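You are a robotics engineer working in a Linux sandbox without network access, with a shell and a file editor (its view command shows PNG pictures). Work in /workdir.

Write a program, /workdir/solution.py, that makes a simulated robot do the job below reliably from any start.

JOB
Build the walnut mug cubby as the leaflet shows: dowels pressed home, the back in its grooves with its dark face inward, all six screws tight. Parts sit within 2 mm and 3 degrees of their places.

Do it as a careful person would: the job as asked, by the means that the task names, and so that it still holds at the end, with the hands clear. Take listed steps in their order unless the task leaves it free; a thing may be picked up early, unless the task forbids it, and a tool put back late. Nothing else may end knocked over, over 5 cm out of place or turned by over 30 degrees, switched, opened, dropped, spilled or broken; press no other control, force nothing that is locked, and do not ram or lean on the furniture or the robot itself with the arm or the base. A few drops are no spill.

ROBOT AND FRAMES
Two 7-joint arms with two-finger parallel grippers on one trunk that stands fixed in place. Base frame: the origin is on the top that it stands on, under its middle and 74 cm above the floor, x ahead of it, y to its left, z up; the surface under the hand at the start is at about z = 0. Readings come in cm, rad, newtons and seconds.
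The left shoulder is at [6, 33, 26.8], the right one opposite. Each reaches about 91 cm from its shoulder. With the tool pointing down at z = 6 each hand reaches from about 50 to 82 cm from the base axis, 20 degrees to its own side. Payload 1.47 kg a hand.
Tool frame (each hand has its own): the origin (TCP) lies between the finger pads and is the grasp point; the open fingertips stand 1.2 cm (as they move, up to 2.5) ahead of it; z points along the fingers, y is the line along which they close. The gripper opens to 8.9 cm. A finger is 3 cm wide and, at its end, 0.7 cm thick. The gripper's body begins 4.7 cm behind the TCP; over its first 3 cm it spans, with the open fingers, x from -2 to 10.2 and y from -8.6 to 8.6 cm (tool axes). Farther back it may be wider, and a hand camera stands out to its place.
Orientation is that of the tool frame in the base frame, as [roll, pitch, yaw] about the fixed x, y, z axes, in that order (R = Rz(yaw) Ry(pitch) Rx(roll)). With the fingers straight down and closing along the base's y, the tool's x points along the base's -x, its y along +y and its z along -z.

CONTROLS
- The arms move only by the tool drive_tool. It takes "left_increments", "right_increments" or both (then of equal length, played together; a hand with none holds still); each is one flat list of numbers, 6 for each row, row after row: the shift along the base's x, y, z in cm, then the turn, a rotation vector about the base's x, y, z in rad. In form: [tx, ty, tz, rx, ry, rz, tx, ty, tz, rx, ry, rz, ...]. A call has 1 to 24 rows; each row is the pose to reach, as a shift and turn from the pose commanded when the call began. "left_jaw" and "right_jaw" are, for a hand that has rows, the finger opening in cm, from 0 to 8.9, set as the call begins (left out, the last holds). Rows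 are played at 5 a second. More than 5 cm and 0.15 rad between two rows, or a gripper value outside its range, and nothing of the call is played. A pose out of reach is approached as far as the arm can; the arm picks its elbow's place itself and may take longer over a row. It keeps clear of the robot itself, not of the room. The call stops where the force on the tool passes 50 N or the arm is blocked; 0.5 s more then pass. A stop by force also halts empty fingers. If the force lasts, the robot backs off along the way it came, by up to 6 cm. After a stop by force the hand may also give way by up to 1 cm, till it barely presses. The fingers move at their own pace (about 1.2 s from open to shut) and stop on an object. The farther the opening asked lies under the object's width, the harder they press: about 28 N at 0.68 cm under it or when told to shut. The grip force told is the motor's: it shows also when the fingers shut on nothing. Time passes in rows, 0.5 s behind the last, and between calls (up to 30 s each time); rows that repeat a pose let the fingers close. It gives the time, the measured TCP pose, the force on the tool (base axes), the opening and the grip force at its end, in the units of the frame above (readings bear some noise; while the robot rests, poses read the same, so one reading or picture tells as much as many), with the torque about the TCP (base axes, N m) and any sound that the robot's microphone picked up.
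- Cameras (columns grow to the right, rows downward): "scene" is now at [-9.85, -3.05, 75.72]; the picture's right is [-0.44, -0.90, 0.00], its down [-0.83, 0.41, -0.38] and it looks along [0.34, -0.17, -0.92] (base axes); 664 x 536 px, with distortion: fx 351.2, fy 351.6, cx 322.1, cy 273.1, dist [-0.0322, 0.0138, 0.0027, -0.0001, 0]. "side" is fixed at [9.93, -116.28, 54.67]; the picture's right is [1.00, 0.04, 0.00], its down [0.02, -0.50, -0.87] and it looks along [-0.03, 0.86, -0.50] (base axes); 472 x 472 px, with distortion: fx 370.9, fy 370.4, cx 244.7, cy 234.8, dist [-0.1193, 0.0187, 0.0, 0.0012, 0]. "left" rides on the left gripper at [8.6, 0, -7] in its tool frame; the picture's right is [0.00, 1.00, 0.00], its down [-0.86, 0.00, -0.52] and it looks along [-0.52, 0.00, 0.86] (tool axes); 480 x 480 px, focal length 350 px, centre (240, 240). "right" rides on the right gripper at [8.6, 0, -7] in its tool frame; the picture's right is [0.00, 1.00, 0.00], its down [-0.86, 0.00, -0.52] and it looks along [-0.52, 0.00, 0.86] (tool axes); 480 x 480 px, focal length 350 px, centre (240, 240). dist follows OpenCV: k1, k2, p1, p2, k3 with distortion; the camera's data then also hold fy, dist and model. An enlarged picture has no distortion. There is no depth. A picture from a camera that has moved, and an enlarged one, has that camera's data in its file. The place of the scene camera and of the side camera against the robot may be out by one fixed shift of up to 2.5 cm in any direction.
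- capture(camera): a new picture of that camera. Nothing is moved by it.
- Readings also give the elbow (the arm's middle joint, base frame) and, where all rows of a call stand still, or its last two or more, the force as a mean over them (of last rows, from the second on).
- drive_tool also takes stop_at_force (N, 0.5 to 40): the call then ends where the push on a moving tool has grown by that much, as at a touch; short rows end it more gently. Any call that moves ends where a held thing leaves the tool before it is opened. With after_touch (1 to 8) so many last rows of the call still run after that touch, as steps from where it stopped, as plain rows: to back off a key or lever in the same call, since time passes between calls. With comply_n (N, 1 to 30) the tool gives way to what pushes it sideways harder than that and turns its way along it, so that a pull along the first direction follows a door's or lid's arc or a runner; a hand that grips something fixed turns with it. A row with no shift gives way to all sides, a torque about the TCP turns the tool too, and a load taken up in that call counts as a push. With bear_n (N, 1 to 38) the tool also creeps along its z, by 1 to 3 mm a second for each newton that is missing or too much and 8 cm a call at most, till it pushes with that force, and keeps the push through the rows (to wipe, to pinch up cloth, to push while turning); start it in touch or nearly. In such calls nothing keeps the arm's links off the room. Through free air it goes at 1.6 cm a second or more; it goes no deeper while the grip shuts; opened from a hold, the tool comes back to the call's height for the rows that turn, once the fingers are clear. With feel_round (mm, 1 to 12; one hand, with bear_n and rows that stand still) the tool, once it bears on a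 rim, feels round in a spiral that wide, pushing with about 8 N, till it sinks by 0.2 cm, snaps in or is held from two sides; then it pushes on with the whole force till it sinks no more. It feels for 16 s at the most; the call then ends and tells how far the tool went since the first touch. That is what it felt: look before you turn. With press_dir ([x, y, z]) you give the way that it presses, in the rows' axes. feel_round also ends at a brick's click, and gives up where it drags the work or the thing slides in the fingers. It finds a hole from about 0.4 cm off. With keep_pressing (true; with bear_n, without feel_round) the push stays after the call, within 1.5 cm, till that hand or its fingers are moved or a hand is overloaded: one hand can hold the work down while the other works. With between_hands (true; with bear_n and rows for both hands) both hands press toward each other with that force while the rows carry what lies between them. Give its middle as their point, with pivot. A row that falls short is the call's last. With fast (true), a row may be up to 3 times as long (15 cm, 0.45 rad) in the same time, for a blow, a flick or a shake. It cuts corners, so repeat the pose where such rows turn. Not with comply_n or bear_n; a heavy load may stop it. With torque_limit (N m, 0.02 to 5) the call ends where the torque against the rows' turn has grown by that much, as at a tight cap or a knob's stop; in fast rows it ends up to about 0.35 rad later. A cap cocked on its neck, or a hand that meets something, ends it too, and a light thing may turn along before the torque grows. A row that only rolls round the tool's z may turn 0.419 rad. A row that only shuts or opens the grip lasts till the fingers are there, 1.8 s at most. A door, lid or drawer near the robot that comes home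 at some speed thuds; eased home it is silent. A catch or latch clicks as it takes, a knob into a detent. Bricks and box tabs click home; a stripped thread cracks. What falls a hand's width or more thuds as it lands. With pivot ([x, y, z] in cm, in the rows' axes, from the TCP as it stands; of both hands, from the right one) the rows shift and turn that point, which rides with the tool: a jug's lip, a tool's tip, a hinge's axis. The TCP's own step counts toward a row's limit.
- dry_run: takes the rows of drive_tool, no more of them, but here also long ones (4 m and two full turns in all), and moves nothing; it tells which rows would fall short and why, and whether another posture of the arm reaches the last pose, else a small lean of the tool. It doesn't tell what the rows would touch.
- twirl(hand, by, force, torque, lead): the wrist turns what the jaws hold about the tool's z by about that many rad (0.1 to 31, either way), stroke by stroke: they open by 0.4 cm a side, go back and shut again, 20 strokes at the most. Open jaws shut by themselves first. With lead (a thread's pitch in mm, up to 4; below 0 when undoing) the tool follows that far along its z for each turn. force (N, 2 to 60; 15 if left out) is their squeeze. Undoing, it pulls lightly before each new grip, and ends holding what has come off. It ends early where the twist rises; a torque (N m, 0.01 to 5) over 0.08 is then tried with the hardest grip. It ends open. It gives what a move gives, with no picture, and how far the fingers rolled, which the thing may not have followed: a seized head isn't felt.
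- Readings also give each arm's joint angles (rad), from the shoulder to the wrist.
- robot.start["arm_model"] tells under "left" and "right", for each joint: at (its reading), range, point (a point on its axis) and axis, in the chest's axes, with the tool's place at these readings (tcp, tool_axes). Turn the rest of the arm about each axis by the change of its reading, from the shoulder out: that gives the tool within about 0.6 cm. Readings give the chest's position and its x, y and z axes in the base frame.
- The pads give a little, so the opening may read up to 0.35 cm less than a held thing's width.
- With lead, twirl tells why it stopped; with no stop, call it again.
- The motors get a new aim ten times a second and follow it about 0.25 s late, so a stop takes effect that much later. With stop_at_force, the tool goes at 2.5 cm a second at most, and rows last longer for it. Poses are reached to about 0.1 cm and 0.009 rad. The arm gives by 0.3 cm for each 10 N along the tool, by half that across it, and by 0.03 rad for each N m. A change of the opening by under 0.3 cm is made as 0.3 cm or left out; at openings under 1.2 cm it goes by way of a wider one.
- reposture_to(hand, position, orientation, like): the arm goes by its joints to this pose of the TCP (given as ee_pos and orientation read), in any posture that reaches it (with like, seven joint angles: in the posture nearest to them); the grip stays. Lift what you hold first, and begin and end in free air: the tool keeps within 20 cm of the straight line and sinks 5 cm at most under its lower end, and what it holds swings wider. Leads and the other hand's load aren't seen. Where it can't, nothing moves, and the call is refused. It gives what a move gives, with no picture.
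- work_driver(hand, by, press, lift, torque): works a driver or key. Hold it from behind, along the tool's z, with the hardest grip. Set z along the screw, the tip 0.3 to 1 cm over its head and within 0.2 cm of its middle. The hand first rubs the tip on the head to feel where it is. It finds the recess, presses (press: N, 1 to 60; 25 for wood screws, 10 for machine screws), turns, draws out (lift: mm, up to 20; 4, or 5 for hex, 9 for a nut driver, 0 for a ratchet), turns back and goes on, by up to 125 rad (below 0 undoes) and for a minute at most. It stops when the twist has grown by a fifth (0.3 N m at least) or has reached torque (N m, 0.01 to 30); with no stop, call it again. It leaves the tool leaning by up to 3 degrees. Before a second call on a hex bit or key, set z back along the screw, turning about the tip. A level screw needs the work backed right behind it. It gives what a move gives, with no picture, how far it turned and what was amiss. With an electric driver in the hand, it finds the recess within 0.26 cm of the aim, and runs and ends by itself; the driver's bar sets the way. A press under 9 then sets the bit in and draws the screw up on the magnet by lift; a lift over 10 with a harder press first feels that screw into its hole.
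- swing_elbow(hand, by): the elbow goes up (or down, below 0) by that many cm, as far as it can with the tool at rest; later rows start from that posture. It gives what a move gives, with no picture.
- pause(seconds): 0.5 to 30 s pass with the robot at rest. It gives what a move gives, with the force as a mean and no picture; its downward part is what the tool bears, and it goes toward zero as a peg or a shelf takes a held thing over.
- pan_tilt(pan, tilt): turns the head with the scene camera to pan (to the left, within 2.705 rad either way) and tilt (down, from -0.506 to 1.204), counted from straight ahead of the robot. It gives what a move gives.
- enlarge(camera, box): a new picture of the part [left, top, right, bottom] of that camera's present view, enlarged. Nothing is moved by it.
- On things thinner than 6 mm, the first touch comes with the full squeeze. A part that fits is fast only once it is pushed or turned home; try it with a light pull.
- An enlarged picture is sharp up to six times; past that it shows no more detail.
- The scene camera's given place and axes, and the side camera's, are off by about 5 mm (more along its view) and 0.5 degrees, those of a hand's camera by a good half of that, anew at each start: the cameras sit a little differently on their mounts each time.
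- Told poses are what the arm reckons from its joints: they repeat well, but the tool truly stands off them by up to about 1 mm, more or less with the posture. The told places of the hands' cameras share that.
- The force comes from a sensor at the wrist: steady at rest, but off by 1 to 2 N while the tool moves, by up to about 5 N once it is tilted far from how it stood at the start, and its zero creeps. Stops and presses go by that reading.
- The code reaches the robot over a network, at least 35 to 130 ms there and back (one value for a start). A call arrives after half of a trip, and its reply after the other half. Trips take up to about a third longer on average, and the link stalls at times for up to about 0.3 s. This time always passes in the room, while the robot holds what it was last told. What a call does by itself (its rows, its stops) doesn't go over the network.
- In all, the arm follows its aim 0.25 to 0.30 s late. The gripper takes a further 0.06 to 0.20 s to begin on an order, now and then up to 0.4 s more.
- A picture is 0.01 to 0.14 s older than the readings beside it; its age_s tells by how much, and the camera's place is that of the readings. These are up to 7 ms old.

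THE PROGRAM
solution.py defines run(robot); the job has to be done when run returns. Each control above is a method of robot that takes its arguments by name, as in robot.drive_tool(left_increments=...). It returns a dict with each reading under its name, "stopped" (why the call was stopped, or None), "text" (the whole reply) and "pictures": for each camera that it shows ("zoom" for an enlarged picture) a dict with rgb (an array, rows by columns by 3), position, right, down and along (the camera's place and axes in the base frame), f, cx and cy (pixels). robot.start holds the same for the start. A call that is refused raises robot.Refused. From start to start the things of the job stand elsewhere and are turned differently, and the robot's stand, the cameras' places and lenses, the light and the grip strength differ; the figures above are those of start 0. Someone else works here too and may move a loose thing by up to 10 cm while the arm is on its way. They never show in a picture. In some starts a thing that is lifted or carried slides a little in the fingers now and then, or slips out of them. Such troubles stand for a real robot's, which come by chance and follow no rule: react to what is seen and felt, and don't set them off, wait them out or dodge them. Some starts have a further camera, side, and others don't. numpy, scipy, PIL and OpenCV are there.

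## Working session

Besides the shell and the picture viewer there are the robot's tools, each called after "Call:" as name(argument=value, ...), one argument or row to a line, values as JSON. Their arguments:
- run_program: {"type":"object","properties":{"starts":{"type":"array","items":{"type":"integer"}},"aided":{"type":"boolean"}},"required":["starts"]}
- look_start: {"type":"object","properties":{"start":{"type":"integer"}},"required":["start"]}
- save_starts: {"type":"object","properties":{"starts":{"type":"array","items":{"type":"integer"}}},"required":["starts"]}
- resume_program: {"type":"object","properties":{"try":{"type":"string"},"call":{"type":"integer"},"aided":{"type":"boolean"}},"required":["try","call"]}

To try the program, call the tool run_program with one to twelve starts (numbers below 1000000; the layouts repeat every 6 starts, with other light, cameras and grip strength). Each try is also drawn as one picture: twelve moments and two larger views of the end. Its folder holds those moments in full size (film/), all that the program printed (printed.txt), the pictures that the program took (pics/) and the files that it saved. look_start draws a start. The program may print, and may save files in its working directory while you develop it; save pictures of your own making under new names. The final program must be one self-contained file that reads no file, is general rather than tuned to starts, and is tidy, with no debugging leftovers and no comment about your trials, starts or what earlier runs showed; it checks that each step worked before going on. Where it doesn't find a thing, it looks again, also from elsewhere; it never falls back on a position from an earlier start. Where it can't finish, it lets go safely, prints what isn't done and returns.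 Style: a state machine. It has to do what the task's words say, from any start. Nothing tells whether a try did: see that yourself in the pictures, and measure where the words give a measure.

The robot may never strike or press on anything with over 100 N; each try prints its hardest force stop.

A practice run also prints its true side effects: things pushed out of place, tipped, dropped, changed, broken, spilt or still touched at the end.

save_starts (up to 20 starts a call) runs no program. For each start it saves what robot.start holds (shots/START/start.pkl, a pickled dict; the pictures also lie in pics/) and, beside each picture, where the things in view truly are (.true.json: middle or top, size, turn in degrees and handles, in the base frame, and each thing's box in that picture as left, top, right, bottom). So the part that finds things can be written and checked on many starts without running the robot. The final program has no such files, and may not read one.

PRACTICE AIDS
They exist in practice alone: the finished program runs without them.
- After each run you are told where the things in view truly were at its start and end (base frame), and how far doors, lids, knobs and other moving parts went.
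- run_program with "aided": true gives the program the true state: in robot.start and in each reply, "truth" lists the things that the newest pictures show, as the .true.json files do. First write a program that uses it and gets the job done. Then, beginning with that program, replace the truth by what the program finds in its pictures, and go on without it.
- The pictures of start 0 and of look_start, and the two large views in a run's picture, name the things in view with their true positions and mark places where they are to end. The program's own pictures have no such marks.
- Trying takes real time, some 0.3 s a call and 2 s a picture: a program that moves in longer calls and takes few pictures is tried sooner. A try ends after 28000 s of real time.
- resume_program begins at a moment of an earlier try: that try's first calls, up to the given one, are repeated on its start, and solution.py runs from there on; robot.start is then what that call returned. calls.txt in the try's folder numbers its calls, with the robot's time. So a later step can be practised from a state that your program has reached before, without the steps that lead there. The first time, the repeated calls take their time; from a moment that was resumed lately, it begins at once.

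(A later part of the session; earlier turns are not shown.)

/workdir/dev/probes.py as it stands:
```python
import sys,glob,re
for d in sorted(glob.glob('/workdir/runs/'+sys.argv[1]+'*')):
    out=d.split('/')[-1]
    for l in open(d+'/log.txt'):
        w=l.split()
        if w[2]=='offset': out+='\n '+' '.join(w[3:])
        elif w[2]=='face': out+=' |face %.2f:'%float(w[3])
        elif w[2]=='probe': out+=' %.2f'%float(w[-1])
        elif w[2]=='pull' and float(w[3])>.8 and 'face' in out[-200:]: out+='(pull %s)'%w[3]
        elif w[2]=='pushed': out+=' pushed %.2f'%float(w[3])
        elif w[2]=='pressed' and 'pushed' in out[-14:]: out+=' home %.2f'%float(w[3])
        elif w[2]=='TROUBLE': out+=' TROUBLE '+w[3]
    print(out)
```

Call:
run_program(
  starts=[85,86,87,88,89,90,91,92,93,94,95,96],
)

```text
start 85: the program ran to its end; ended at 2191 s after 1154 calls; force stops 0; side effects: none; picture: runs/079_start85/film.png
truly, at the start (base frame, cm): cubby bottom middle [22.3, 27.4, 0.8], turned -90.0 degrees; cubby side middle [26.8, 73.3, 8.3], turned 5.0 degrees; cubby side middle [27.8, 62.3, 8.3], turned 5.0 degrees; cubby divider middle [27.3, 67.8, 7.7], turned 5.0 degrees; cubby back middle [28.3, 57.1, 10.5], turned 5.0 degrees; cubby top middle [26.2, 79.2, 8.3], turned 5.0 degrees; wooden dowel middle [8.1, -9.9, 3.0], turned -95.0 degrees; wooden dowel middle [7.8, -12.9, 3.0], turned -95.0 degrees; cross screwdriver middle [31.0, -5.9, 10.1], turned -90.0 degrees; electric cross screwdriver middle [30.9, -14.3, 15.9], turned -90.0 degrees; way bar (green end pushed in: it drives in; red: o middle [30.4, -14.3, 10.8], slid to 0.5 (shut -0.5, open 0.5); tool block middle [31.0, -10.0, 3.5], turned -90.0 degrees; leaflet middle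 [58.1, 22.5, 13.3], turned -99.0 degrees; board holder middle [27.3, 68.3, 2.0], turned -85.0 degrees; screw stand middle [9.9, -5.6, 1.6], turned -95.0 degrees
truly, at the end (base frame, cm): cubby bottom middle [27.7, 23.7, 0.8], turned -90.0 degrees; cubby side middle [27.8, 39.9, 10.8], turned 92.0 degrees; cubby side middle [27.6, 7.5, 10.8], turned -92.0 degrees; cubby divider middle [27.0, 23.7, 10.8], turned -157.0 degrees; cubby back middle [34.3, 23.6, 10.7], turned -90.0 degrees; cubby top middle [27.7, 23.7, 20.7], turned -90.0 degrees
truly, parts that move: way bar (green end pushed in: it drives in; red: o slides from -5 (shut) to 5 (open) mm: 5 at the start, 5 to 5 on the way, 5 at the end; electric cross screwdriver shaft turns from 0 (shut) to 360 (open) degrees: 0.7 at the start, -25199.2 to 0.7 on the way, -25199 at the end
The cubby is built.

start 86: the program ran to its end; ended at 2221 s after 1199 calls; force stops 0; side effects: none; picture: runs/079_start86/film.png
truly, at the start (base frame, cm): cubby bottom middle [24.1, 23.9, 0.8], turned -78.0 degrees; cubby side middle [19.7, 73.4, 8.3], turned 7.0 degrees; cubby side middle [21.0, 62.5, 8.3], turned 7.0 degrees; cubby divider middle [20.3, 68.0, 7.7], turned 7.0 degrees; cubby back middle [21.6, 57.3, 10.5], turned 7.0 degrees; cubby top middle [19.0, 79.4, 8.3], turned 7.0 degrees; wooden dowel middle [4.7, -10.1, 3.0], turned -53.0 degrees; wooden dowel middle [6.5, -12.5, 3.0], turned -53.0 degrees; wooden dowel middle [11.9, -19.7, 3.0], turned -53.0 degrees; wooden dowel middle [13.7, -22.1, 3.0], turned -53.0 degrees; wooden dowel middle [10.7, -13.1, 3.0], turned -53.0 degrees; wooden dowel middle [12.5, -15.5, 3.0], turned -53.0 degrees; leaflet middle [51.7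, 23.5, 13.3], turned -81.0 degrees; cross screwdriver middle [31.0, -10.9, 10.1], turned -90.0 degrees; board holder middle [20.3, 68.4, 2.0], turned -83.0 degrees; electric cross screwdriver middle [30.9, -19.3, 15.9], turned -90.0 degrees
truly, at the end (base frame, cm): cubby bottom middle [27.7, 23.9, 0.8], turned -84.0 degrees; cubby side middle [25.9, 40.0, 10.8], turned 97.0 degrees; cubby side middle [29.4, 7.8, 10.8], turned -94.0 degrees; cubby divider middle [27.0, 23.9, 10.8], turned -119.0 degrees; cubby back middle [34.2, 24.7, 10.7], turned -84.0 degrees; cubby top middle [27.7, 23.9, 20.7], turned -84.0 degrees
truly, parts that move: way bar (green end pushed in: it drives in; red: o slides from -5 (shut) to 5 (open) mm: 5 at the start, 5 to 5 on the way, 5 at the end; electric cross screwdriver shaft turns from 0 (shut) to 360 (open) degrees: -1121.3 at the start, -23874.9 to -1121.3 on the way, -23874.8 at the end
The cubby is built.

start 87: the program ran to its end; ended at 2268 s after 1230 calls; force stops 0; side effects: none; picture: runs/079_start87/film.png
truly, at the start (base frame, cm): cubby bottom middle [21.6, 31.3, 0.8], turned -94.0 degrees; cubby side middle [27.6, 71.5, 8.3], turned 9.0 degrees; cubby side middle [29.3, 60.6, 8.3], turned 9.0 degrees; cubby divider middle [28.5, 66.1, 7.7], turned 9.0 degrees; cubby back middle [30.1, 55.4, 10.5], turned 9.0 degrees; cubby top middle [26.7, 77.4, 8.3], turned 9.0 degrees; wooden dowel middle [13.7, -7.3, 3.0], turned -67.0 degrees; cross screwdriver middle [31.0, -5.9, 10.1], turned -90.0 degrees; electric cross screwdriver middle [30.9, -14.3, 15.9], turned -90.0 degrees; leaflet middle [48.5, 24.2, 13.3], turned -81.0 degrees; way bar (green end pushed in: it drives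 in; red: o middle [30.4, -14.3, 10.8], slid to 0.5 (shut -0.5, open 0.5); tool block middle [31.0, -10.0, 3.5], turned -90.0 degrees; screw stand middle [12.1, 0.2, 1.6], turned -67.0 degrees; board holder middle [28.4, 66.5, 2.0], turned -81.0 degrees
truly, at the end (base frame, cm): cubby bottom middle [26.1, 25.7, 0.8], turned -86.0 degrees; cubby side middle [25.0, 41.9, 10.8], turned -78.0 degrees; cubby side middle [27.2, 9.6, 10.8], turned -118.0 degrees; cubby divider middle [25.5, 25.7, 10.8], turned -152.0 degrees; cubby back middle [32.6, 26.1, 10.7], turned -86.0 degrees; cubby top middle [26.1, 25.7, 20.7], turned -86.0 degrees
truly, parts that move: way bar (green end pushed in: it drives in; red: o slides from -5 (shut) to 5 (open) mm: 5 at the start, 5 to 5 on the way, 5 at the end; electric cross screwdriver shaft turns from 0 (shut) to 360 (open) degrees: -0 at the start, -23810.8 to -0 on the way, -23810.7 at the end
The cubby is built.

start 88: the program ran to its end; ended at 2212 s after 1120 calls; force stops 1, the hardest at 50 N; side effects: none; picture: runs/079_start88/film.png
truly, at the start (base frame, cm): cubby bottom middle [23.8, 29.5, 0.8], turned -89.0 degrees; cubby side middle [21.8, 70.6, 8.3], turned 8.0 degrees; cubby side middle [23.3, 59.7, 8.3], turned 8.0 degrees; cubby divider middle [22.5, 65.1, 7.7], turned 8.0 degrees; cubby back middle [24.0, 54.4, 10.5], turned 8.0 degrees; cubby top middle [21.0, 76.5, 8.3], turned 8.0 degrees; wooden dowel middle [8.6, -10.0, 3.0], turned -104.0 degrees; wooden dowel middle [7.8, -12.9, 3.0], turned -104.0 degrees; cross screwdriver middle [31.0, -5.9, 10.1], turned -90.0 degrees; electric cross screwdriver middle [30.9, -14.3, 15.9], turned -90.0 degrees; way bar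 (green end pushed in: it drives in; red: o middle [30.4, -14.3, 10.8], slid to 0.5 (shut -0.5, open 0.5); tool block middle [31.0, -10.0, 3.5], turned -90.0 degrees; board holder middle [22.5, 65.6, 2.0], turned -82.0 degrees; screw stand middle [11.2, -6.0, 1.6], turned -104.0 degrees; leaflet middle [57.6, 38.8, 13.3], turned -92.0 degrees
truly, at the end (base frame, cm): cubby bottom middle [27.8, 24.2, 0.8], turned -89.0 degrees; cubby side middle [27.6, 40.4, 10.8], turned -88.0 degrees; cubby side middle [28.1, 8.0, 10.8], turned 101.0 degrees; cubby divider middle [27.2, 24.2, 10.8], turned -145.0 degrees; cubby back middle [34.3, 24.3, 10.7], turned -89.0 degrees; cubby top middle [27.8, 24.2, 20.7], turned -89.0 degrees; wooden dowel middle [23.0, 24.1, 2.0], turned -24.0 degrees
truly, parts that move: way bar (green end pushed in: it drives in; red: o slides from -5 (shut) to 5 (open) mm: 5 at the start, 5 to 5 on the way, 5 at the end; electric cross screwdriver shaft turns from 0 (shut) to 360 (open) degrees: 0.4 at the start, -25407.4 to 0.4 on the way, -25407.4 at the end
The cubby is built.

start 89: the program ran to its end; ended at 2194 s after 1175 calls; force stops 0; side effects: none; picture: runs/079_start89/film.png
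truly, at the start (base frame, cm): cubby bottom middle [21.4, 25.7, 0.8], turned -96.0 degrees; cubby side middle [24.2, 73.5, 8.3], turned 17.0 degrees; cubby side middle [27.4, 63.0, 8.3], turned 17.0 degrees; cubby divider middle [25.8, 68.2, 7.7], turned 17.0 degrees; cubby back middle [28.9, 57.9, 10.5], turned 17.0 degrees; cubby top middle [22.5, 79.3, 8.3], turned 17.0 degrees; wooden dowel middle [11.6, -2.9, 3.0], turned -82.0 degrees; wooden dowel middle [12.0, -5.9, 3.0], turned -82.0 degrees; wooden dowel middle [13.3, -14.8, 3.0], turned -82.0 degrees; wooden dowel middle [13.8, -17.8, 3.0], turned -82.0 degrees; wooden dowel middle [15.4, -8.4, 3.0], turned -82.0 degrees; wooden dowel middle [15.9, -11.4, 3.0], turned -82.0 degrees; cross screwdriver middle [31.0, -5.9, 10.1], turned -90.0 degrees; electric cross screwdriver middle [30.9, -14.3, 15.9], turned -90.0 degrees; leaflet middle [54.7, 22.4, 13.3], turned -106.0 degrees; way bar (green end pushed in: it drives in; red: o middle [30.4, -14.3, 10.8], slid to 0.5 (shut -0.5, open 0.5)
truly, at the end (base frame, cm): cubby bottom middle [27.5, 24.1, 0.8], turned -84.0 degrees; cubby side middle [25.7, 40.3, 10.8], turned 99.0 degrees; cubby side middle [29.3, 8.0, 10.8], turned -85.0 degrees; cubby divider middle [26.8, 24.1, 10.8], turned 176.0 degrees; cubby back middle [34.0, 24.8, 10.7], turned -84.0 degrees; cubby top middle [27.5, 24.1, 20.7], turned -84.0 degrees; wooden dowel middle [20.9, 39.7, 2.0], turned 39.0 degrees; wooden dowel middle [29.1, 40.6, 2.2], turned 6.0 degrees; wooden dowel middle [22.7, 23.6, 2.0], turned -21.0 degrees; wooden dowel middle [31.0, 24.5, 2.0], turned 65.0 degrees; wooden dowel middle [24.5, 7.5, 2.0], turned -21.0 degrees; wooden dowel middle [32.8, 8.4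, 2.0], turned -61.0 degrees
truly, parts that move: way bar (green end pushed in: it drives in; red: o slides from -5 (shut) to 5 (open) mm: 5 at the start, 5 to 5 on the way, 5 at the end; electric cross screwdriver shaft turns from 0 (shut) to 360 (open) degrees: -0 at the start, -24589.3 to -0 on the way, -24589.3 at the end
The cubby is built.

start 90: the program ran to its end; ended at 490 s after 291 calls; force stops 0; side effects: none; picture: runs/079_start90/film.png
truly, at the start (base frame, cm): cubby bottom middle [20.5, -34.8, 0.8], turned -89.0 degrees; cubby side middle [26.2, 17.7, 8.3], turned 8.0 degrees; cubby side middle [27.8, 6.8, 8.3], turned 8.0 degrees; cubby divider middle [27.0, 12.2, 7.7], turned 8.0 degrees; cubby back middle [28.6, 1.6, 10.5], turned 8.0 degrees; cubby top middle [25.4, 23.6, 8.3], turned 8.0 degrees; wooden dowel middle [8.0, -61.6, 3.0], turned -119.0 degrees; wooden dowel middle [6.5, -64.2, 3.0], turned -119.0 degrees; wooden dowel middle [2.1, -72.1, 3.0], turned -119.0 degrees; wooden dowel middle [0.6, -74.7, 3.0], turned -119.0 degrees; wood screw middle [10.6, -63.1, 2.3], turned -119.0 degrees; wood screw middle [9.2, -65.7, 2.3], turned -119.0 degrees; electric cross screwdriver middle [30.9, -74.3, 15.9], turned -90.0 degrees; cross screwdriver middle [31.0, -65.9, 10.1], turned -90.0 degrees; way bar (green end pushed in: it drives in; red: o middle [30.4, -74.3, 10.8], slid to 0.5 (shut -0.5, open 0.5); tool block middle [31.0, -70.0, 3.5], turned -90.0 degrees
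truly, at the end (base frame, cm): cubby bottom middle [28.0, -23.0, 0.8], turned -91.0 degrees; cubby side middle [48.3, 12.6, 0.8], turned -133.0 degrees; cubby side middle [27.8, 6.8, 8.3], turned 8.0 degrees; cubby divider middle [27.0, 12.2, 7.7], turned 8.0 degrees; cubby back middle [28.6, 1.0, 10.5], turned 8.0 degrees; cubby top middle [25.4, 23.6, 8.3], turned 8.0 degrees; wooden dowel middle [23.5, -6.7, 2.0], turned -31.0 degrees; wooden dowel middle [31.8, -6.8, 2.0], turned 29.0 degrees; wood screw middle [5.1, -66.8, 2.3], turned -119.0 degrees; wood screw middle [3.6, -69.4, 2.3], turned -119.0 degrees; wooden dowel middle [2.1, -72.1, 3.0], turned -119.0 degrees; wooden dowel middle [0.6, -74.7, 3.0], turned -119.0 degrees; wood screw middle [10.6, -63.1, 2.3], turned -119.0 degrees; wood screw middle [9.2, -65.7, 2.3], turned -119.0 degrees; wooden dowel middle [7.7, -68.3, 3.0], turned -119.0 degrees; wooden dowel middle [6.2, -70.9, 3.0], turned -119.0 degrees
truly, parts that move: way bar (green end pushed in: it drives in; red: o slides from -5 (shut) to 5 (open) mm: 5 at the start, 5 to 5 on the way, 5 at the end
set_upright: the right hand can't reach its place
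set_upright: the right hand can't reach its place
set_upright: the right hand can't reach its place
set_upright: the right hand can't reach its place
set_upright: the right hand can't reach its place
set_upright: the right hand can't reach its place
Not done: 4 dowels and 6 screws; boards not in place: left side, right side, divider, back, top.

start 91: the program ran to its end; ended at 1424 s after 814 calls; force stops 1, the hardest at 50 N; side effects: none; picture: runs/079_start91/film.png
truly, at the start (base frame, cm): cubby bottom middle [22.3, 27.4, 0.8], turned -90.0 degrees; cubby side middle [26.8, 73.3, 8.3], turned 5.0 degrees; cubby side middle [27.8, 62.3, 8.3], turned 5.0 degrees; cubby divider middle [27.3, 67.8, 7.7], turned 5.0 degrees; cubby back middle [28.3, 57.1, 10.5], turned 5.0 degrees; cubby top middle [26.2, 79.2, 8.3], turned 5.0 degrees; wooden dowel middle [8.8, -1.0, 3.0], turned -95.0 degrees; wooden dowel middle [8.1, -9.9, 3.0], turned -95.0 degrees; wooden dowel middle [7.8, -12.9, 3.0], turned -95.0 degrees; wooden dowel middle [11.3, -7.2, 3.0], turned -95.0 degrees; cross screwdriver middle [31.0, -5.9, 10.1], turned -90.0 degrees; electric cross screwdriver middle [30.9, -14.3, 15.9], turned -90.0 degrees; way bar (green end pushed in: it drives in; red: o middle [30.4, -14.3, 10.8], slid to 0.5 (shut -0.5, open 0.5); electric cross screwdriver shaft middle [31.0, -14.3, 5.5], turned to -0.0 degrees (shut 0.0, open 360.0); tool block middle [31.0, -10.0, 3.5], turned -90.0 degrees; board holder middle [27.3, 68.3, 2.0], turned -85.0 degrees
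truly, at the end (base frame, cm): cubby bottom middle [27.4, 23.7, 0.8], turned -82.0 degrees; cubby side middle [25.1, 39.8, 10.8], turned -173.0 degrees; cubby side middle [29.6, 7.7, 10.8], turned -128.0 degrees; cubby divider middle [26.7, 23.7, 10.8], turned -172.0 degrees; cubby back middle [43.4, 44.0, 1.0], turned 79.0 degrees; cubby top middle [26.2, 79.2, 8.3], turned 5.0 degrees; wooden dowel middle [28.6, 40.3, 2.0], turned -84.0 degrees; wooden dowel middle [22.6, 23.1, 2.0], turned -20.0 degrees; wooden dowel middle [30.8, 24.2, 2.0], turned -112.0 degrees; wood screw middle [12.1, 1.8, 2.3], turned -95.0 degrees; wood screw middle [11.9, -1.3, 2.3], turned -95.0 degrees
truly, parts that move: way bar (green end pushed in: it drives in; red: o slides from -5 (shut) to 5 (open) mm: 5 at the start, 5 to 5 on the way, 5 at the end; electric cross screwdriver shaft turns from 0 (shut) to 360 (open) degrees: -0 at the start, -0 to -0 on the way, -0 at the end
start_back: the board isn't seen over the cubby
start_back: the board isn't seen over the cubby
start_back: the board isn't seen over the cubby
start_back: the board isn't seen over the cubby
start_back: the board isn't seen over the cubby
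start_back: the board isn't seen over the cubby
While letting go: what the left hand held has slipped out
Not done: 0 dowels and 6 screws; boards not in place: back, top.

start 92: the program ran to its end; ended at 2451 s after 1302 calls; force stops 0; side effects: none; picture: runs/079_start92/film.png
truly, at the start (base frame, cm): cubby bottom middle [24.1, 23.9, 0.8], turned -78.0 degrees; cubby side middle [19.7, 73.4, 8.3], turned 7.0 degrees; cubby side middle [21.0, 62.5, 8.3], turned 7.0 degrees; cubby divider middle [20.3, 68.0, 7.7], turned 7.0 degrees; cubby back middle [21.6, 57.3, 10.5], turned 7.0 degrees; cubby top middle [19.0, 79.4, 8.3], turned 7.0 degrees; wooden dowel middle [4.7, -10.1, 3.0], turned -53.0 degrees; wooden dowel middle [6.5, -12.5, 3.0], turned -53.0 degrees; wood screw middle [10.1, -17.3, 2.3], turned -53.0 degrees; wooden dowel middle [11.9, -19.7, 3.0], turned -53.0 degrees; wooden dowel middle [13.7, -22.1, 3.0], turned -53.0 degrees; wooden dowel middle [10.7, -13.1, 3.0], turned -53.0 degrees; wooden dowel middle [12.5, -15.5, 3.0], turned -53.0 degrees; cross screwdriver middle [31.0, -10.9, 10.1], turned -90.0 degrees; electric cross screwdriver middle [30.9, -19.3, 15.9], turned -90.0 degrees; board holder middle [20.3, 68.4, 2.0], turned -83.0 degrees
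truly, at the end (base frame, cm): cubby bottom middle [27.9, 24.3, 0.8], turned -83.0 degrees; cubby side middle [26.1, 40.3, 10.8], turned -80.0 degrees; cubby side middle [29.8, 8.2, 10.8], turned 104.0 degrees; cubby divider middle [27.3, 24.2, 10.8], turned -144.0 degrees; cubby back middle [34.4, 25.0, 10.7], turned -83.0 degrees; cubby top middle [27.9, 24.3, 20.7], turned -83.0 degrees; wooden dowel middle [21.3, 39.8, 2.0], turned 32.0 degrees; wooden dowel middle [29.6, 40.8, 2.0], turned 29.0 degrees; wood screw middle [33.2, 8.6, 19.7], turned 82.0 degrees; wooden dowel middle [23.2, 23.7, 2.0], turned -108.0 degrees; wooden dowel middle [31.4, 24.7, 2.0], turned -114.0 degrees; wooden dowel middle [25.0, 7.6, 2.0], turned -56.0 degrees; wooden dowel middle [33.3, 8.6, 2.0], turned -58.0 degrees
truly, parts that move: way bar (green end pushed in: it drives in; red: o slides from -5 (shut) to 5 (open) mm: 5 at the start, 5 to 5 on the way, 5 at the end; electric cross screwdriver shaft turns from 0 (shut) to 360 (open) degrees: -19287.2 at the start, -23666.8 to -19287.2 on the way, -23666.8 at the end
The cubby is built.

start 93: the program ran to its end; ended at 2295 s after 1212 calls; force stops 0; side effects: none; picture: runs/079_start93/film.png
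truly, at the start (base frame, cm): cubby bottom middle [21.6, 31.3, 0.8], turned -94.0 degrees; cubby side middle [27.6, 71.5, 8.3], turned 9.0 degrees; cubby side middle [29.3, 60.6, 8.3], turned 9.0 degrees; cubby divider middle [28.5, 66.0, 7.7], turned 9.0 degrees; cubby back middle [30.2, 55.4, 10.5], turned 9.0 degrees; cubby top middle [26.7, 77.4, 8.3], turned 9.0 degrees; cross screwdriver middle [31.0, -5.9, 10.1], turned -90.0 degrees; electric cross screwdriver middle [30.9, -14.3, 15.9], turned -90.0 degrees; leaflet middle [48.5, 24.2, 13.3], turned -81.0 degrees; way bar (green end pushed in: it drives in; red: o middle [30.4, -14.3, 10.8], slid to 0.5 (shut -0.5, open 0.5); board holder middle [28.4, 66.5, 2.0], turned -81.0 degrees; tool block middle [31.0, -10.0, 3.5], turned -90.0 degrees; electric cross screwdriver shaft middle [31.0, -14.3, 5.5], turned to -0.0 degrees (shut 0.0, open 360.0)
truly, at the end (base frame, cm): cubby bottom middle [27.0, 24.9, 0.8], turned -88.0 degrees; cubby side middle [26.3, 41.1, 10.8], turned 95.0 degrees; cubby side middle [27.6, 8.7, 10.8], turned -89.0 degrees; cubby divider middle [26.3, 24.9, 10.8], turned 154.0 degrees; cubby back middle [33.5, 25.2, 10.7], turned -88.0 degrees; cubby top middle [27.0, 24.9, 20.7], turned -88.0 degrees
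truly, parts that move: way bar (green end pushed in: it drives in; red: o slides from -5 (shut) to 5 (open) mm: 5 at the start, 5 to 5 on the way, 5 at the end; electric cross screwdriver shaft turns from 0 (shut) to 360 (open) degrees: -0 at the start, -25784.9 to -0 on the way, -25784.9 at the end
The cubby is built.

start 94: the program ran to its end; ended at 2200 s after 1157 calls; force stops 0; side effects: none; picture: runs/079_start94/film.png
truly, at the start (base frame, cm): cubby bottom middle [23.8, 29.5, 0.8], turned -89.0 degrees; cubby side middle [21.8, 70.6, 8.3], turned 8.0 degrees; cubby side middle [23.3, 59.7, 8.3], turned 8.0 degrees; cubby divider middle [22.5, 65.1, 7.7], turned 8.0 degrees; cubby back middle [24.0, 54.4, 10.5], turned 8.0 degrees; cubby top middle [21.0, 76.5, 8.3], turned 8.0 degrees; wooden dowel middle [10.8, -1.3, 3.0], turned -104.0 degrees; wooden dowel middle [8.6, -10.0, 3.0], turned -104.0 degrees; wooden dowel middle [7.8, -12.9, 3.0], turned -104.0 degrees; wooden dowel middle [13.0, -4.9, 3.0], turned -104.0 degrees; wooden dowel middle [12.2, -7.8, 3.0], turned -104.0 degrees; wood screw middle [11.5, -10.7, 2.3], turned -104.0 degrees; wood screw middle [10.8, -13.6, 2.3], turned -104.0 degrees; cross screwdriver middle [31.0, -5.9, 10.1], turned -90.0 degrees; electric cross screwdriver middle [30.9, -14.3, 15.9], turned -90.0 degrees; way bar (green end pushed in: it drives in; red: o middle [30.4, -14.3, 10.8], slid to 0.5 (shut -0.5, open 0.5)
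truly, at the end (base frame, cm): cubby bottom middle [28.1, 24.1, 0.8], turned -87.0 degrees; cubby side middle [27.3, 40.3, 10.8], turned -95.0 degrees; cubby side middle [28.9, 7.9, 10.8], turned -153.0 degrees; cubby divider middle [27.4, 24.1, 10.8], turned 166.0 degrees; cubby back middle [34.7, 24.4, 10.7], turned -87.0 degrees; cubby top middle [28.1, 24.1, 20.7], turned -87.0 degrees; wooden dowel middle [30.8, 40.5, 2.0], turned -95.0 degrees; wooden dowel middle [23.3, 23.9, 2.0], turned -31.0 degrees; wooden dowel middle [31.6, 24.3, 2.0], turned -121.0 degrees; wooden dowel middle [24.1, 7.7, 2.0], turned -25.0 degrees; wooden dowel middle [32.3, 8.1, 2.0], turned -58.0 degrees; wood screw middle [32.3, 8.1, 19.7], turned 79.0 degrees; wood screw middle [23.3, 23.9, 19.7], turned 110.0 degrees
truly, parts that move: way bar (green end pushed in: it drives in; red: o slides from -5 (shut) to 5 (open) mm: 5 at the start, 5 to 5 on the way, 5 at the end; electric cross screwdriver shaft turns from 0 (shut) to 360 (open) degrees: -0 at the start, -24302.9 to -0 on the way, -24302.9 at the end
The cubby is built.

start 95: the program ran to its end; ended at 2210 s after 1134 calls; force stops 0; side effects: none; picture: runs/079_start95/film.png
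truly, at the start (base frame, cm): cubby bottom middle [21.4, 25.7, 0.8], turned -96.0 degrees; cubby side middle [24.2, 73.5, 8.3], turned 17.0 degrees; cubby side middle [27.3, 63.0, 8.3], turned 17.0 degrees; cubby divider middle [25.8, 68.2, 7.7], turned 17.0 degrees; cubby back middle [28.9, 57.9, 10.5], turned 17.0 degrees; cubby top middle [22.5, 79.3, 8.3], turned 17.0 degrees; cross screwdriver middle [31.0, -5.9, 10.1], turned -90.0 degrees; electric cross screwdriver middle [30.9, -14.3, 15.9], turned -90.0 degrees; way bar (green end pushed in: it drives in; red: o middle [30.4, -14.3, 10.8], slid to 0.5 (shut -0.5, open 0.5); tool block middle [31.0, -10.0, 3.5], turned -90.0 degrees; leaflet middle [54.7, 22.4, 13.3], turned -106.0 degrees; board holder middle [25.6, 68.7, 2.0], turned -73.0 degrees; screw stand middle [14.2, -10.1, 1.6], turned -82.0 degrees
truly, at the end (base frame, cm): cubby bottom middle [27.4, 23.8, 0.8], turned -87.0 degrees; cubby side middle [26.5, 40.0, 10.8], turned 95.0 degrees; cubby side middle [28.2, 7.6, 10.8], turned -89.0 degrees; cubby divider middle [26.7, 23.8, 10.8], turned -82.0 degrees; cubby back middle [33.9, 24.1, 10.7], turned -87.0 degrees; cubby top middle [27.4, 23.8, 20.7], turned -87.0 degrees
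truly, parts that move: way bar (green end pushed in: it drives in; red: o slides from -5 (shut) to 5 (open) mm: 5 at the start, 5 to 5 on the way, 5 at the end; electric cross screwdriver shaft turns from 0 (shut) to 360 (open) degrees: -0 at the start, -24601.5 to -0 on the way, -24601.5 at the end
The cubby is built.

start 96: the program ran to its end; ended at 2287 s after 1203 calls; force stops 0; side effects: none; picture: runs/079_start96/film.png
truly, at the start (base frame, cm): cubby bottom middle [20.5, -34.8, 0.8], turned -89.0 degrees; cubby side middle [26.2, 17.7, 8.3], turned 8.0 degrees; cubby side middle [27.8, 6.8, 8.3], turned 8.0 degrees; cubby divider middle [27.0, 12.3, 7.7], turned 8.0 degrees; cubby back middle [28.6, 1.6, 10.5], turned 8.0 degrees; cubby top middle [25.4, 23.6, 8.3], turned 8.0 degrees; wooden dowel middle [8.0, -61.6, 3.0], turned -119.0 degrees; wooden dowel middle [6.5, -64.2, 3.0], turned -119.0 degrees; wooden dowel middle [2.1, -72.1, 3.0], turned -119.0 degrees; wooden dowel middle [0.6, -74.7, 3.0], turned -119.0 degrees; wood screw middle [10.6, -63.1, 2.3], turned -119.0 degrees; wood screw middle [9.2, -65.7, 2.3], turned -119.0 degrees; wooden dowel middle [7.7, -68.3, 3.0], turned -119.0 degrees; wooden dowel middle [6.2, -70.9, 3.0], turned -119.0 degrees; electric cross screwdriver middle [30.9, -74.3, 15.9], turned -90.0 degrees; cross screwdriver middle [31.0, -65.9, 10.1], turned -90.0 degrees
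truly, at the end (base frame, cm): cubby bottom middle [25.4, -26.2, 0.8], turned -94.0 degrees; cubby side middle [26.6, -10.1, 10.8], turned 92.0 degrees; cubby side middle [24.2, -42.4, 10.8], turned -101.0 degrees; cubby divider middle [24.8, -26.2, 10.8], turned 126.0 degrees; cubby back middle [32.0, -26.7, 10.7], turned -94.0 degrees; cubby top middle [25.4, -26.2, 20.7], turned -94.0 degrees; wooden dowel middle [21.8, -9.7, 2.0], turned 26.0 degrees; wooden dowel middle [30.1, -10.3, 2.0], turned 27.0 degrees; wood screw middle [21.8, -9.7, 19.7], turned -32.0 degrees; wooden dowel middle [20.6, -25.9, 2.0], turned 22.0 degrees; wooden dowel middle [28.9, -26.5, 2.0], turned 26.0 degrees; wood screw middle [27.7, -42.6, 19.7], turned -93.0 degrees; wood screw middle [19.4, -42.0, 19.7], turned -117.0 degrees; wooden dowel middle [19.5, -42.0, 2.0], turned -33.0 degrees; wooden dowel middle [27.7, -42.6, 2.0], turned -37.0 degrees; wood screw middle [28.9, -26.5, 19.7], turned -94.0 degrees
truly, parts that move: way bar (green end pushed in: it drives in; red: o slides from -5 (shut) to 5 (open) mm: 5 at the start, 5 to 5 on the way, 5 at the end; electric cross screwdriver shaft turns from 0 (shut) to 360 (open) degrees: -0 at the start, -26198.5 to -0 on the way, -26198.4 at the end
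The cubby is built.
```

```bash
cd /workdir/dev; python3 probes.py 079 | sed 's/face -\?0\.0[0-9]://g; s/ pushed [0-9.]*//g' | cut -c1-260
```

```text
079_start85 | 0.44 home -0.12 | 0.35 home -0.29 | 0.35 home -0.24 | 0.48 home -0.29 | 0.41 home -0.16 | 0.42 home -0.23
079_start86 | 0.44 home -0.21 |face -0.16: 0.39 home -0.18 | 0.48 home -0.19 | 0.38 home -0.38 | 0.26 0.02 0.45 home -0.15 | 0.44 home -0.31(pull 9.6)
079_start87 | 0.45 home -0.16 | 0.46 home -0.29 | 0.41 home -0.16 | 0.54 home -0.28 | 0.42 home -0.20 | 0.36 home -0.25
079_start88 | 0.37 home -0.14 | 0.45 home -0.32 | 0.42 home -0.15 | 0.57 home -0.27 | 0.35 home -0.25 | 0.38 home -0.18
079_start89 | 0.49 home -0.13 | 0.48 home -0.27 | 0.48 home -0.19 | 0.40 home -0.33 | 0.31 home -0.12 | 0.03 0.03 0.05 0.03 0.04 0.49 home -0.31
079_start90 | 0.43 home -0.10 | 0.43 home -0.31 TROUBLE set_upright TROUBLE set_upright TROUBLE set_upright TROUBLE set_upright TROUBLE set_upright TROUBLE set_upright
079_start91 | 0.33 home -0.19 | 0.56 home -0.35 | 0.40 home -0.09 | 0.49 home -0.23 | 0.32 home -0.13 |face -0.14: 0.18 0.21 0.42 home -0.20 TROUBLE start_back TROUBLE start_back TROUBLE start_back TROUBLE start_back TROUBLE start_back TROUBLE start_back
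079_start92 | 0.34 home -0.21 | 0.34 home -0.32 | 0.42 home -0.21 | 0.06 0.07 0.54 home -0.35 | 0.30 home -0.17 | 0.40 home -0.25
079_start93 | 0.48 home -0.07 | 0.45 home -0.24 |face -0.10: 0.45 home -0.21 | 0.48 home -0.30 | 0.34 home -0.18 | 0.03 0.02 0.42 home -0.27
079_start94 | 0.41 home -0.17 | 0.42 home -0.26 | 0.44 home -0.11 | 0.45 home -0.33 | 0.44 home -0.13 | 0.52 home -0.27
079_start95 | 0.44 home -0.10 | 0.46 home -0.20 | 0.37 home -0.12 | 0.50 home -0.20 | 0.42 home -0.08 | 0.34 home -0.17(pull 9.1)
079_start96 |face -0.24: 0.42 home -0.14 | 0.41 home -0.32 | 0.34 home -0.15 | 0.40 home -0.30 |face -0.15: 0.41 home -0.20 | 0.43 home -0.32
```

```bash
cd /workdir/runs; echo "== 89"; awk '/STATE set_dowel left side \[ 3.5/,/STATE fetch_board/' 079_start89/log.txt | cut -c1-110 | tail -14;  awk '/STATE set_upright left/,/STATE fetch_dowel/' 079_start89/log.txt | cut -c1-110 | head -30; echo "== 90"; awk '/STATE fetch_board/,/STATE give_up/' 079_start90/log.txt | cut -c1-170 | head -32
```

```text
== 89
[122 187] STATE set_dowel left side [ 3.5 16.2  1.6] real 228
[127 198] track cubby [-0.084 -0.064  0.466] share 1 [1. 1.] doubt [0.03  0.017 0.003]
[130 203] face 0
[134 206]    miss [0.025 0.036 0.   ]
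[135 208] probe [0. 0.] [-0.027  0.001] 0.48
[136 211] pushed 0.96
[138 213] STATE press_dowel left side [ 3.5 16.2  1.6] real 259
[142 218]    press [-0.8 -2.5 11.8] height 0.208 None
[143 219]    press [-3.1  2.3 17.7] height -0.0323 None
[144 220]    press [ 0.2 -1.5 19. ] height -0.182 None
[145 221]    press [-1.1 -1.  23.8] height -0.252 None
[146 222]    press [-0.8 -1.7 26.8] height -0.272 None
[146 222] pressed -0.272 [-0.8 -1.7 26.8] None
[147 224] STATE fetch_board left side [ 3.5 16.2  1.6] real 273
[199 321] STATE set_upright left side [ 3.5 16.2  1.6] real 399
[207 341] track cubby [-0.321 -0.063  0.563] share 0.897 [0.897 0.   ] doubt [0.029 0.05  0.003]
[209 342] held left 0 [-0.08  -0.012  0.006 -0.    -0.001 -0.002] share 0.986 0.986 doubt [0.016 0.033 0.084 0
[213 349] sink 1 0 0.0201
[218 355] sink 0 0 0.48
[219 358] second touch [-0.095 -0.042  0.62 ]
[220 360] STATE press_upright left side [ 3.5 16.2  1.6] real 453
[225 367]    press [-3.9 -1.1 11.8] height 1.18 None
[226 368]    press [-3.3 -1.9 21. ] height 1.11 None
[227 369]    press [-3.9 -1.7 26.1] height 0.98 None
[228 370]    press [-2.7 -1.2 29.4] height 0.92 None
[229 374]    press [-0.9  0.6 27.2] height 0.58 None
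[230 375]    press [-1.7 -0.3 31.9] height 0.57 None
[231 379]    press [-1.8 -0.4 31.5] height 0.35 None
[232 384]    press [ 2.1 -0.3 29.1] height 0.2 None
[233 388]    press [-1.2  1.  31.1] height 0.04 None
[234 392]    press [ 1.1  0.  31.1] height -0.07 None
[235 396]    press [-1.9  0.2 34.4] height -0.1 None
[235 396] pressed -0.1 [-1.9  0.2 34.4] None
[244 409] track cubby [-0.025 -0.01   0.2  ] share 1 [1. 1.] doubt [0.011 0.012 0.001]
[244 409] STATE fetch_dowel right side [ -4.8 -16.2   1.6] real 514
== 90
[223 341] STATE fetch_board left side [ 3.5 16.2  1.6] real 382
[229 352] track rack [-0.095  0.142 -0.036] share 0.941 [0.891] doubt [0.021 0.011 0.001]
[233 357] track rack [ 0.09  -0.002  0.206] share 0.781 [0.664] doubt [0.013 0.008 0.001]
[233 357] in rack left side 0 [ 0.062 -0.027 -0.015 -0.001 -0.    -0.003] 0.775 [0.04  0.052 0.038 0.004 0.002 0.002]
[235 362] at board [-0.034  0.03   0.074]
[236 363] STATE lift_board left side [ 3.5 16.2  1.6] real 403
[238 368] STATE pass_foot left side [ 3.5 16.2  1.6] real 409
[246 390] held right 0 [ 0.254  0.071  0.088  0.006 -0.     0.002] share 0.857 0.85 doubt [0.163 0.055 0.029 0.003 0.002 0.003]
[249 392] held right 0 [-0.069 -0.031  0.016 -0.001 -0.001 -0.   ] share 0.936 0.92 doubt [0.024 0.014 0.012 0.001 0.001 0.001]
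[251 396] took [-0.025 -0.011  0.   ] [ 0.2  0.2 -0.5]
[254 400] STATE pass_head left side [ 3.5 16.2  1.6] real 453
[265 426] held left 0 [-0.164 -0.086 -0.226  0.004 -0.003 -0.003] share 0.922 0.901 doubt [0.027 0.042 0.128 0.003 0.002 0.003]
[268 428] held left 0 [-0.024  0.033  0.066  0.     0.001 -0.   ] share 0.95 0.935 doubt [0.014 0.014 0.02  0.001 0.001 0.001]
[270 432] took [0.005 0.037 0.028] [-0.7 -0.4  0.3]
[273 437] STATE set_upright left side [ 3.5 16.2  1.6] real 500
[276 447] TROUBLE set_upright the right hand can't reach its place None
[276 447] STATE set_upright left side [ 3.5 16.2  1.6] real 510
[277 448] TROUBLE set_upright the right hand can't reach its place None
[277 448] STATE set_upright left side [ 3.5 16.2  1.6] real 511
[278 449] TROUBLE set_upright the right hand can't reach its place None
[278 449] STATE set_upright left side [ 3.5 16.2  1.6] real 512
[279 450] TROUBLE set_upright the right hand can't reach its place None
[279 450] STATE set_upright left side [ 3.5 16.2  1.6] real 514
[280 451] TROUBLE set_upright the right hand can't reach its place None
[280 451] STATE set_upright left side [ 3.5 16.2  1.6] real 515
[281 452] TROUBLE set_upright the right hand can't reach its place None
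[281 452] STATE set_upright left side [ 3.5 16.2  1.6] real 517
```

```bash
cd /workdir/runs; echo "== 91"; awk '/STATE fetch_board back/,0' 079_start91/log.txt | cut -c1-230 | head -40; sed -n '/    # the back/,/    # the top/p' ../dev/d_job.py
```

```text
== 91
[675 1093] STATE fetch_board back [3.5 0.  1.6] real 1257
[686 1108] track rack [0.041 0.029 0.207] share 0.854 [0.772] doubt [0.03  0.013 0.001]
[690 1113] track rack [-0.023 -0.067 -0.18 ] share 0.861 [0.541] doubt [0.02  0.026 0.001]
[690 1113] in rack back 0 [ 0.011  0.211 -0.     0.007 -0.    -0.002] 0.932 [0.142 0.036 0.049 0.002 0.002 0.002]
[692 1117] at board [ 0.059 -0.007  0.05 ]
[693 1118] STATE lift_board back [3.5 0.  1.6] real 1281
[695 1122] STATE start_back back [3.5 0.  1.6] real 1286
[709 1155] over [-0.003  0.008  0.023 -0.002  0.011 -0.001  0.289 -0.054  0.001] [0.333 0.842] 393 (6.36 0.03 34.37 | -0.42 -0.51 0.03) [0.187 0.03  0.751 0.003 0.006 0.003 0.073 0.159 0.004]
[709 1155] TROUBLE start_back the board isn't seen over the cubby None
[709 1155] STATE start_back back [3.5 0.  1.6] real 1345
[719 1179] sweep left False want [ 0.41 -0.65  0.    1.86 -0.    1.93 -0.5 ] got [-0.18 -0.71  0.28  1.95  0.21  1.9  -0.91] None
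[723 1183] track cubby [ 0.021 -0.022  0.215] share 0.985 [0.985] doubt [0.011 0.019 0.001]
[732 1208] over [-0.044  0.003  0.007 -0.     0.007 -0.     0.093 -0.05  -0.   ] [0.4   0.878] 394 (6.47 0.07 33.51 | -0.00 0.12 -0.02) [0.182 0.03  0.986 0.003 0.005 0.003 0.068 0.159 0.004]
[732 1208] TROUBLE start_back the board isn't seen over the cubby None
[732 1208] STATE start_back back [3.5 0.  1.6] real 1448
[743 1235] track cubby [-0.01  -0.003 -0.023] share 0.989 [0.989] doubt [0.011 0.019 0.001]
[752 1257] over [-0.063  0.002  0.366 -0.     0.006 -0.     0.078 -0.041 -0.   ] [0.429 0.858] 394 (6.39 0.05 33.17 | -0.23 -0.02 -0.05) [0.181 0.03  0.368 0.003 0.004 0.003 0.07  0.159 0.004]
[752 1257] TROUBLE start_back the board isn't seen over the cubby None
[752 1257] STATE start_back back [3.5 0.  1.6] real 1512
[761 1278] track cubby [0.032 0.016 0.061] share 0.988 [0.984] doubt [0.011 0.021 0.001]
[769 1298] over [-0.088  0.002  0.016 -0.     0.006 -0.     0.051 -0.062 -0.   ] [0.405 0.807] 394 (6.49 0.10 33.51 | -0.12 0.05 -0.17) [0.183 0.03  0.965 0.003 0.005 0.003 0.069 0.159 0.004]
[769 1298] TROUBLE start_back the board isn't seen over the cubby None
[769 1298] STATE start_back back [3.5 0.  1.6] real 1562
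[778 1320] track cubby [-0.027 -0.006 -0.052] share 0.992 [0.992] doubt [0.011 0.019 0.001]
[786 1343] over [-0.095  0.007  0.002 -0.002  0.014 -0.001  0.232 -0.067 -0.001] [0.358 0.82 ] 395 (6.33 0.08 33.87 | -0.41 0.18 -0.19) [0.184 0.03  0.987 0.003 0.005 0.003 0.073 0.159 0.004]
[786 1343] TROUBLE start_back the board isn't seen over the cubby None
[786 1343] STATE start_back back [3.5 0.  1.6] real 1634
[797 1366] track cubby [-0.004 -0.012 -0.006] share 0.985 [0.985] doubt [0.011 0.019 0.001]
[805 1390] over [-0.04  -0.    -0.054  0.     0.014 -0.     0.025 -0.045  0.001] [0.229 0.83 ] 393 (6.61 -0.05 33.87 | -1.27 0.09 0.10) [0.189 0.03  0.468 0.003 0.006 0.003 0.165 0.16  0.004]
[805 1390] TROUBLE start_back the board isn't seen over the cubby None
[805 1390] STATE start_back back [3.5 0.  1.6] real 1725
[808 1405] STOP drive_tool stopped in row 3 (left hand): the held thing left the tool; the commanded pose is now the measured one [-0.4  0.  -0.3] [-0.2  0.  -0.3]
    # the back

    def measure_back(self, reach=0.8):
        """How deep the back's left and right corner lie in their grooves."""
        _, y, z = HALF["back"]
        back = self.measure_over(self.main, (0.5, 0.03, 1, 0.003, 0.08, 0.003), reach)
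        return UPPER - apply(back, [(0, y, -z), (0, -y, -z)])[:, 2]

    def back_at(self, lead, x, y, z, tilt):
        """The tool's pose with the back's leading corner this far from its groove's mouth, and the other one higher."""
        corner = pose((PLACE["back"][0] + x, lead * (HALF["back"][1] + y), UPPER + z), turn(-lead * tilt * X))
        middle = corner @ pose((0, -lead * HALF["back"][1], HALF["back"][2]))
        return self.place["cubby"] @ middle @ inverse(self.main.held[0])

    def start_back(self):
        """Works the back's lower corners into the grooves, one after the other."""
        hand = self.main
        if self.again:
            hand.rise(max(self.back_at(1, 0, 0, 4, 0)[2, 3] - hand.T[2, 3], 0), 0.5)
            self.park(self.far)
            self.find("cubby")
        hand.travel(self.back_at(1, 0, 0, 4, 0), self.back_at(1, 0, 0, -14, 0))
        self.watch(self.far, (6.5, 0, 22), [((-14, -8, 44), -X), ((-12, -8, 40), -X)])
        sway = 0.33 * self.place["cubby"][:3, 0]
        for k, x in enumerate((0, 0, 0, 0.1, -0.1, 0.1, -0.1, 0, 0.2, -0.2)):
            lead = (1, -1)[k // 2 % 2]
            self.measure_back(3.0)
            hand.line(self.back_at(lead, x, -0.25, 1.0, 0.03))
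            self.measure_back()
            hand.line(self.back_at(lead, x, -0.25, 0.3, 0.03))
            hand.wiggle(self.back_at(lead, x, -0.25, -0.6, 0.035), sway)
            if self.measure_back()[(1 - lead) // 2] > 0.3:
                hand.follow([self.back_at(lead, x, 0.25, -0.6, 0.03)], 0.15)
                for z, tilt in ((-0.75, 0.024), (-0.85, 0.016), (-1.0, 0.009)):
                    hand.wiggle(self.back_at(lead, x, 0.25, z, tilt), sway)
                if self.measure_back(1.5).min() > 0.25:
                    return self.lower_back
            hand.rise(2.5, 0.5)
        raise Trouble("the back doesn't find its grooves")

    def lower_back(self):
        """Leads the back down its grooves as far as the fingers clear the divider, and lets it slide home."""
        hand = self.main
        self.park(self.far)
        low = self.back_at(1, 0, 0, -14, 0)
        low = shifted(low, (UPPER + TIP + 0.2 - low[2, 3]) * Z)
        for goal in (self.back_at(1, 0, 0, -3, 0), self.back_at(1, 0, 0, -8, 0), low):
            if goal[2, 3] < hand.T[2, 3]:
                hand.touch(goal, 12)
                log("lowering", hand.T[2, 3] - goal[2, 3], hand.force)
        if hand.T[2, 3] > low[2, 3] + 3:
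            return self.start_back
        hand.release(1.2)
        self.add_part("back")
        return self.seat_back

    def seat_back(self):
        """Presses the back's upper edge down on both sides of the divider."""
        hand, (x, _, z) = self.main, np.add(PLACE["back"], (0, 0, HALF["back"][2]))
        hand.rise(max(z + TIP + 9 - hand.T[2, 3], 0))
        if self.again:
            self.find("cubby")
        heights = [self.height_at((x, y, z), 16 if self.again else 8, 6.5) for y in (8, -8)]
        if max(heights) > 0.1 or min(heights) < -0.7:
            raise Trouble("the back isn't home")
        return self.next_step()

    # the top
```

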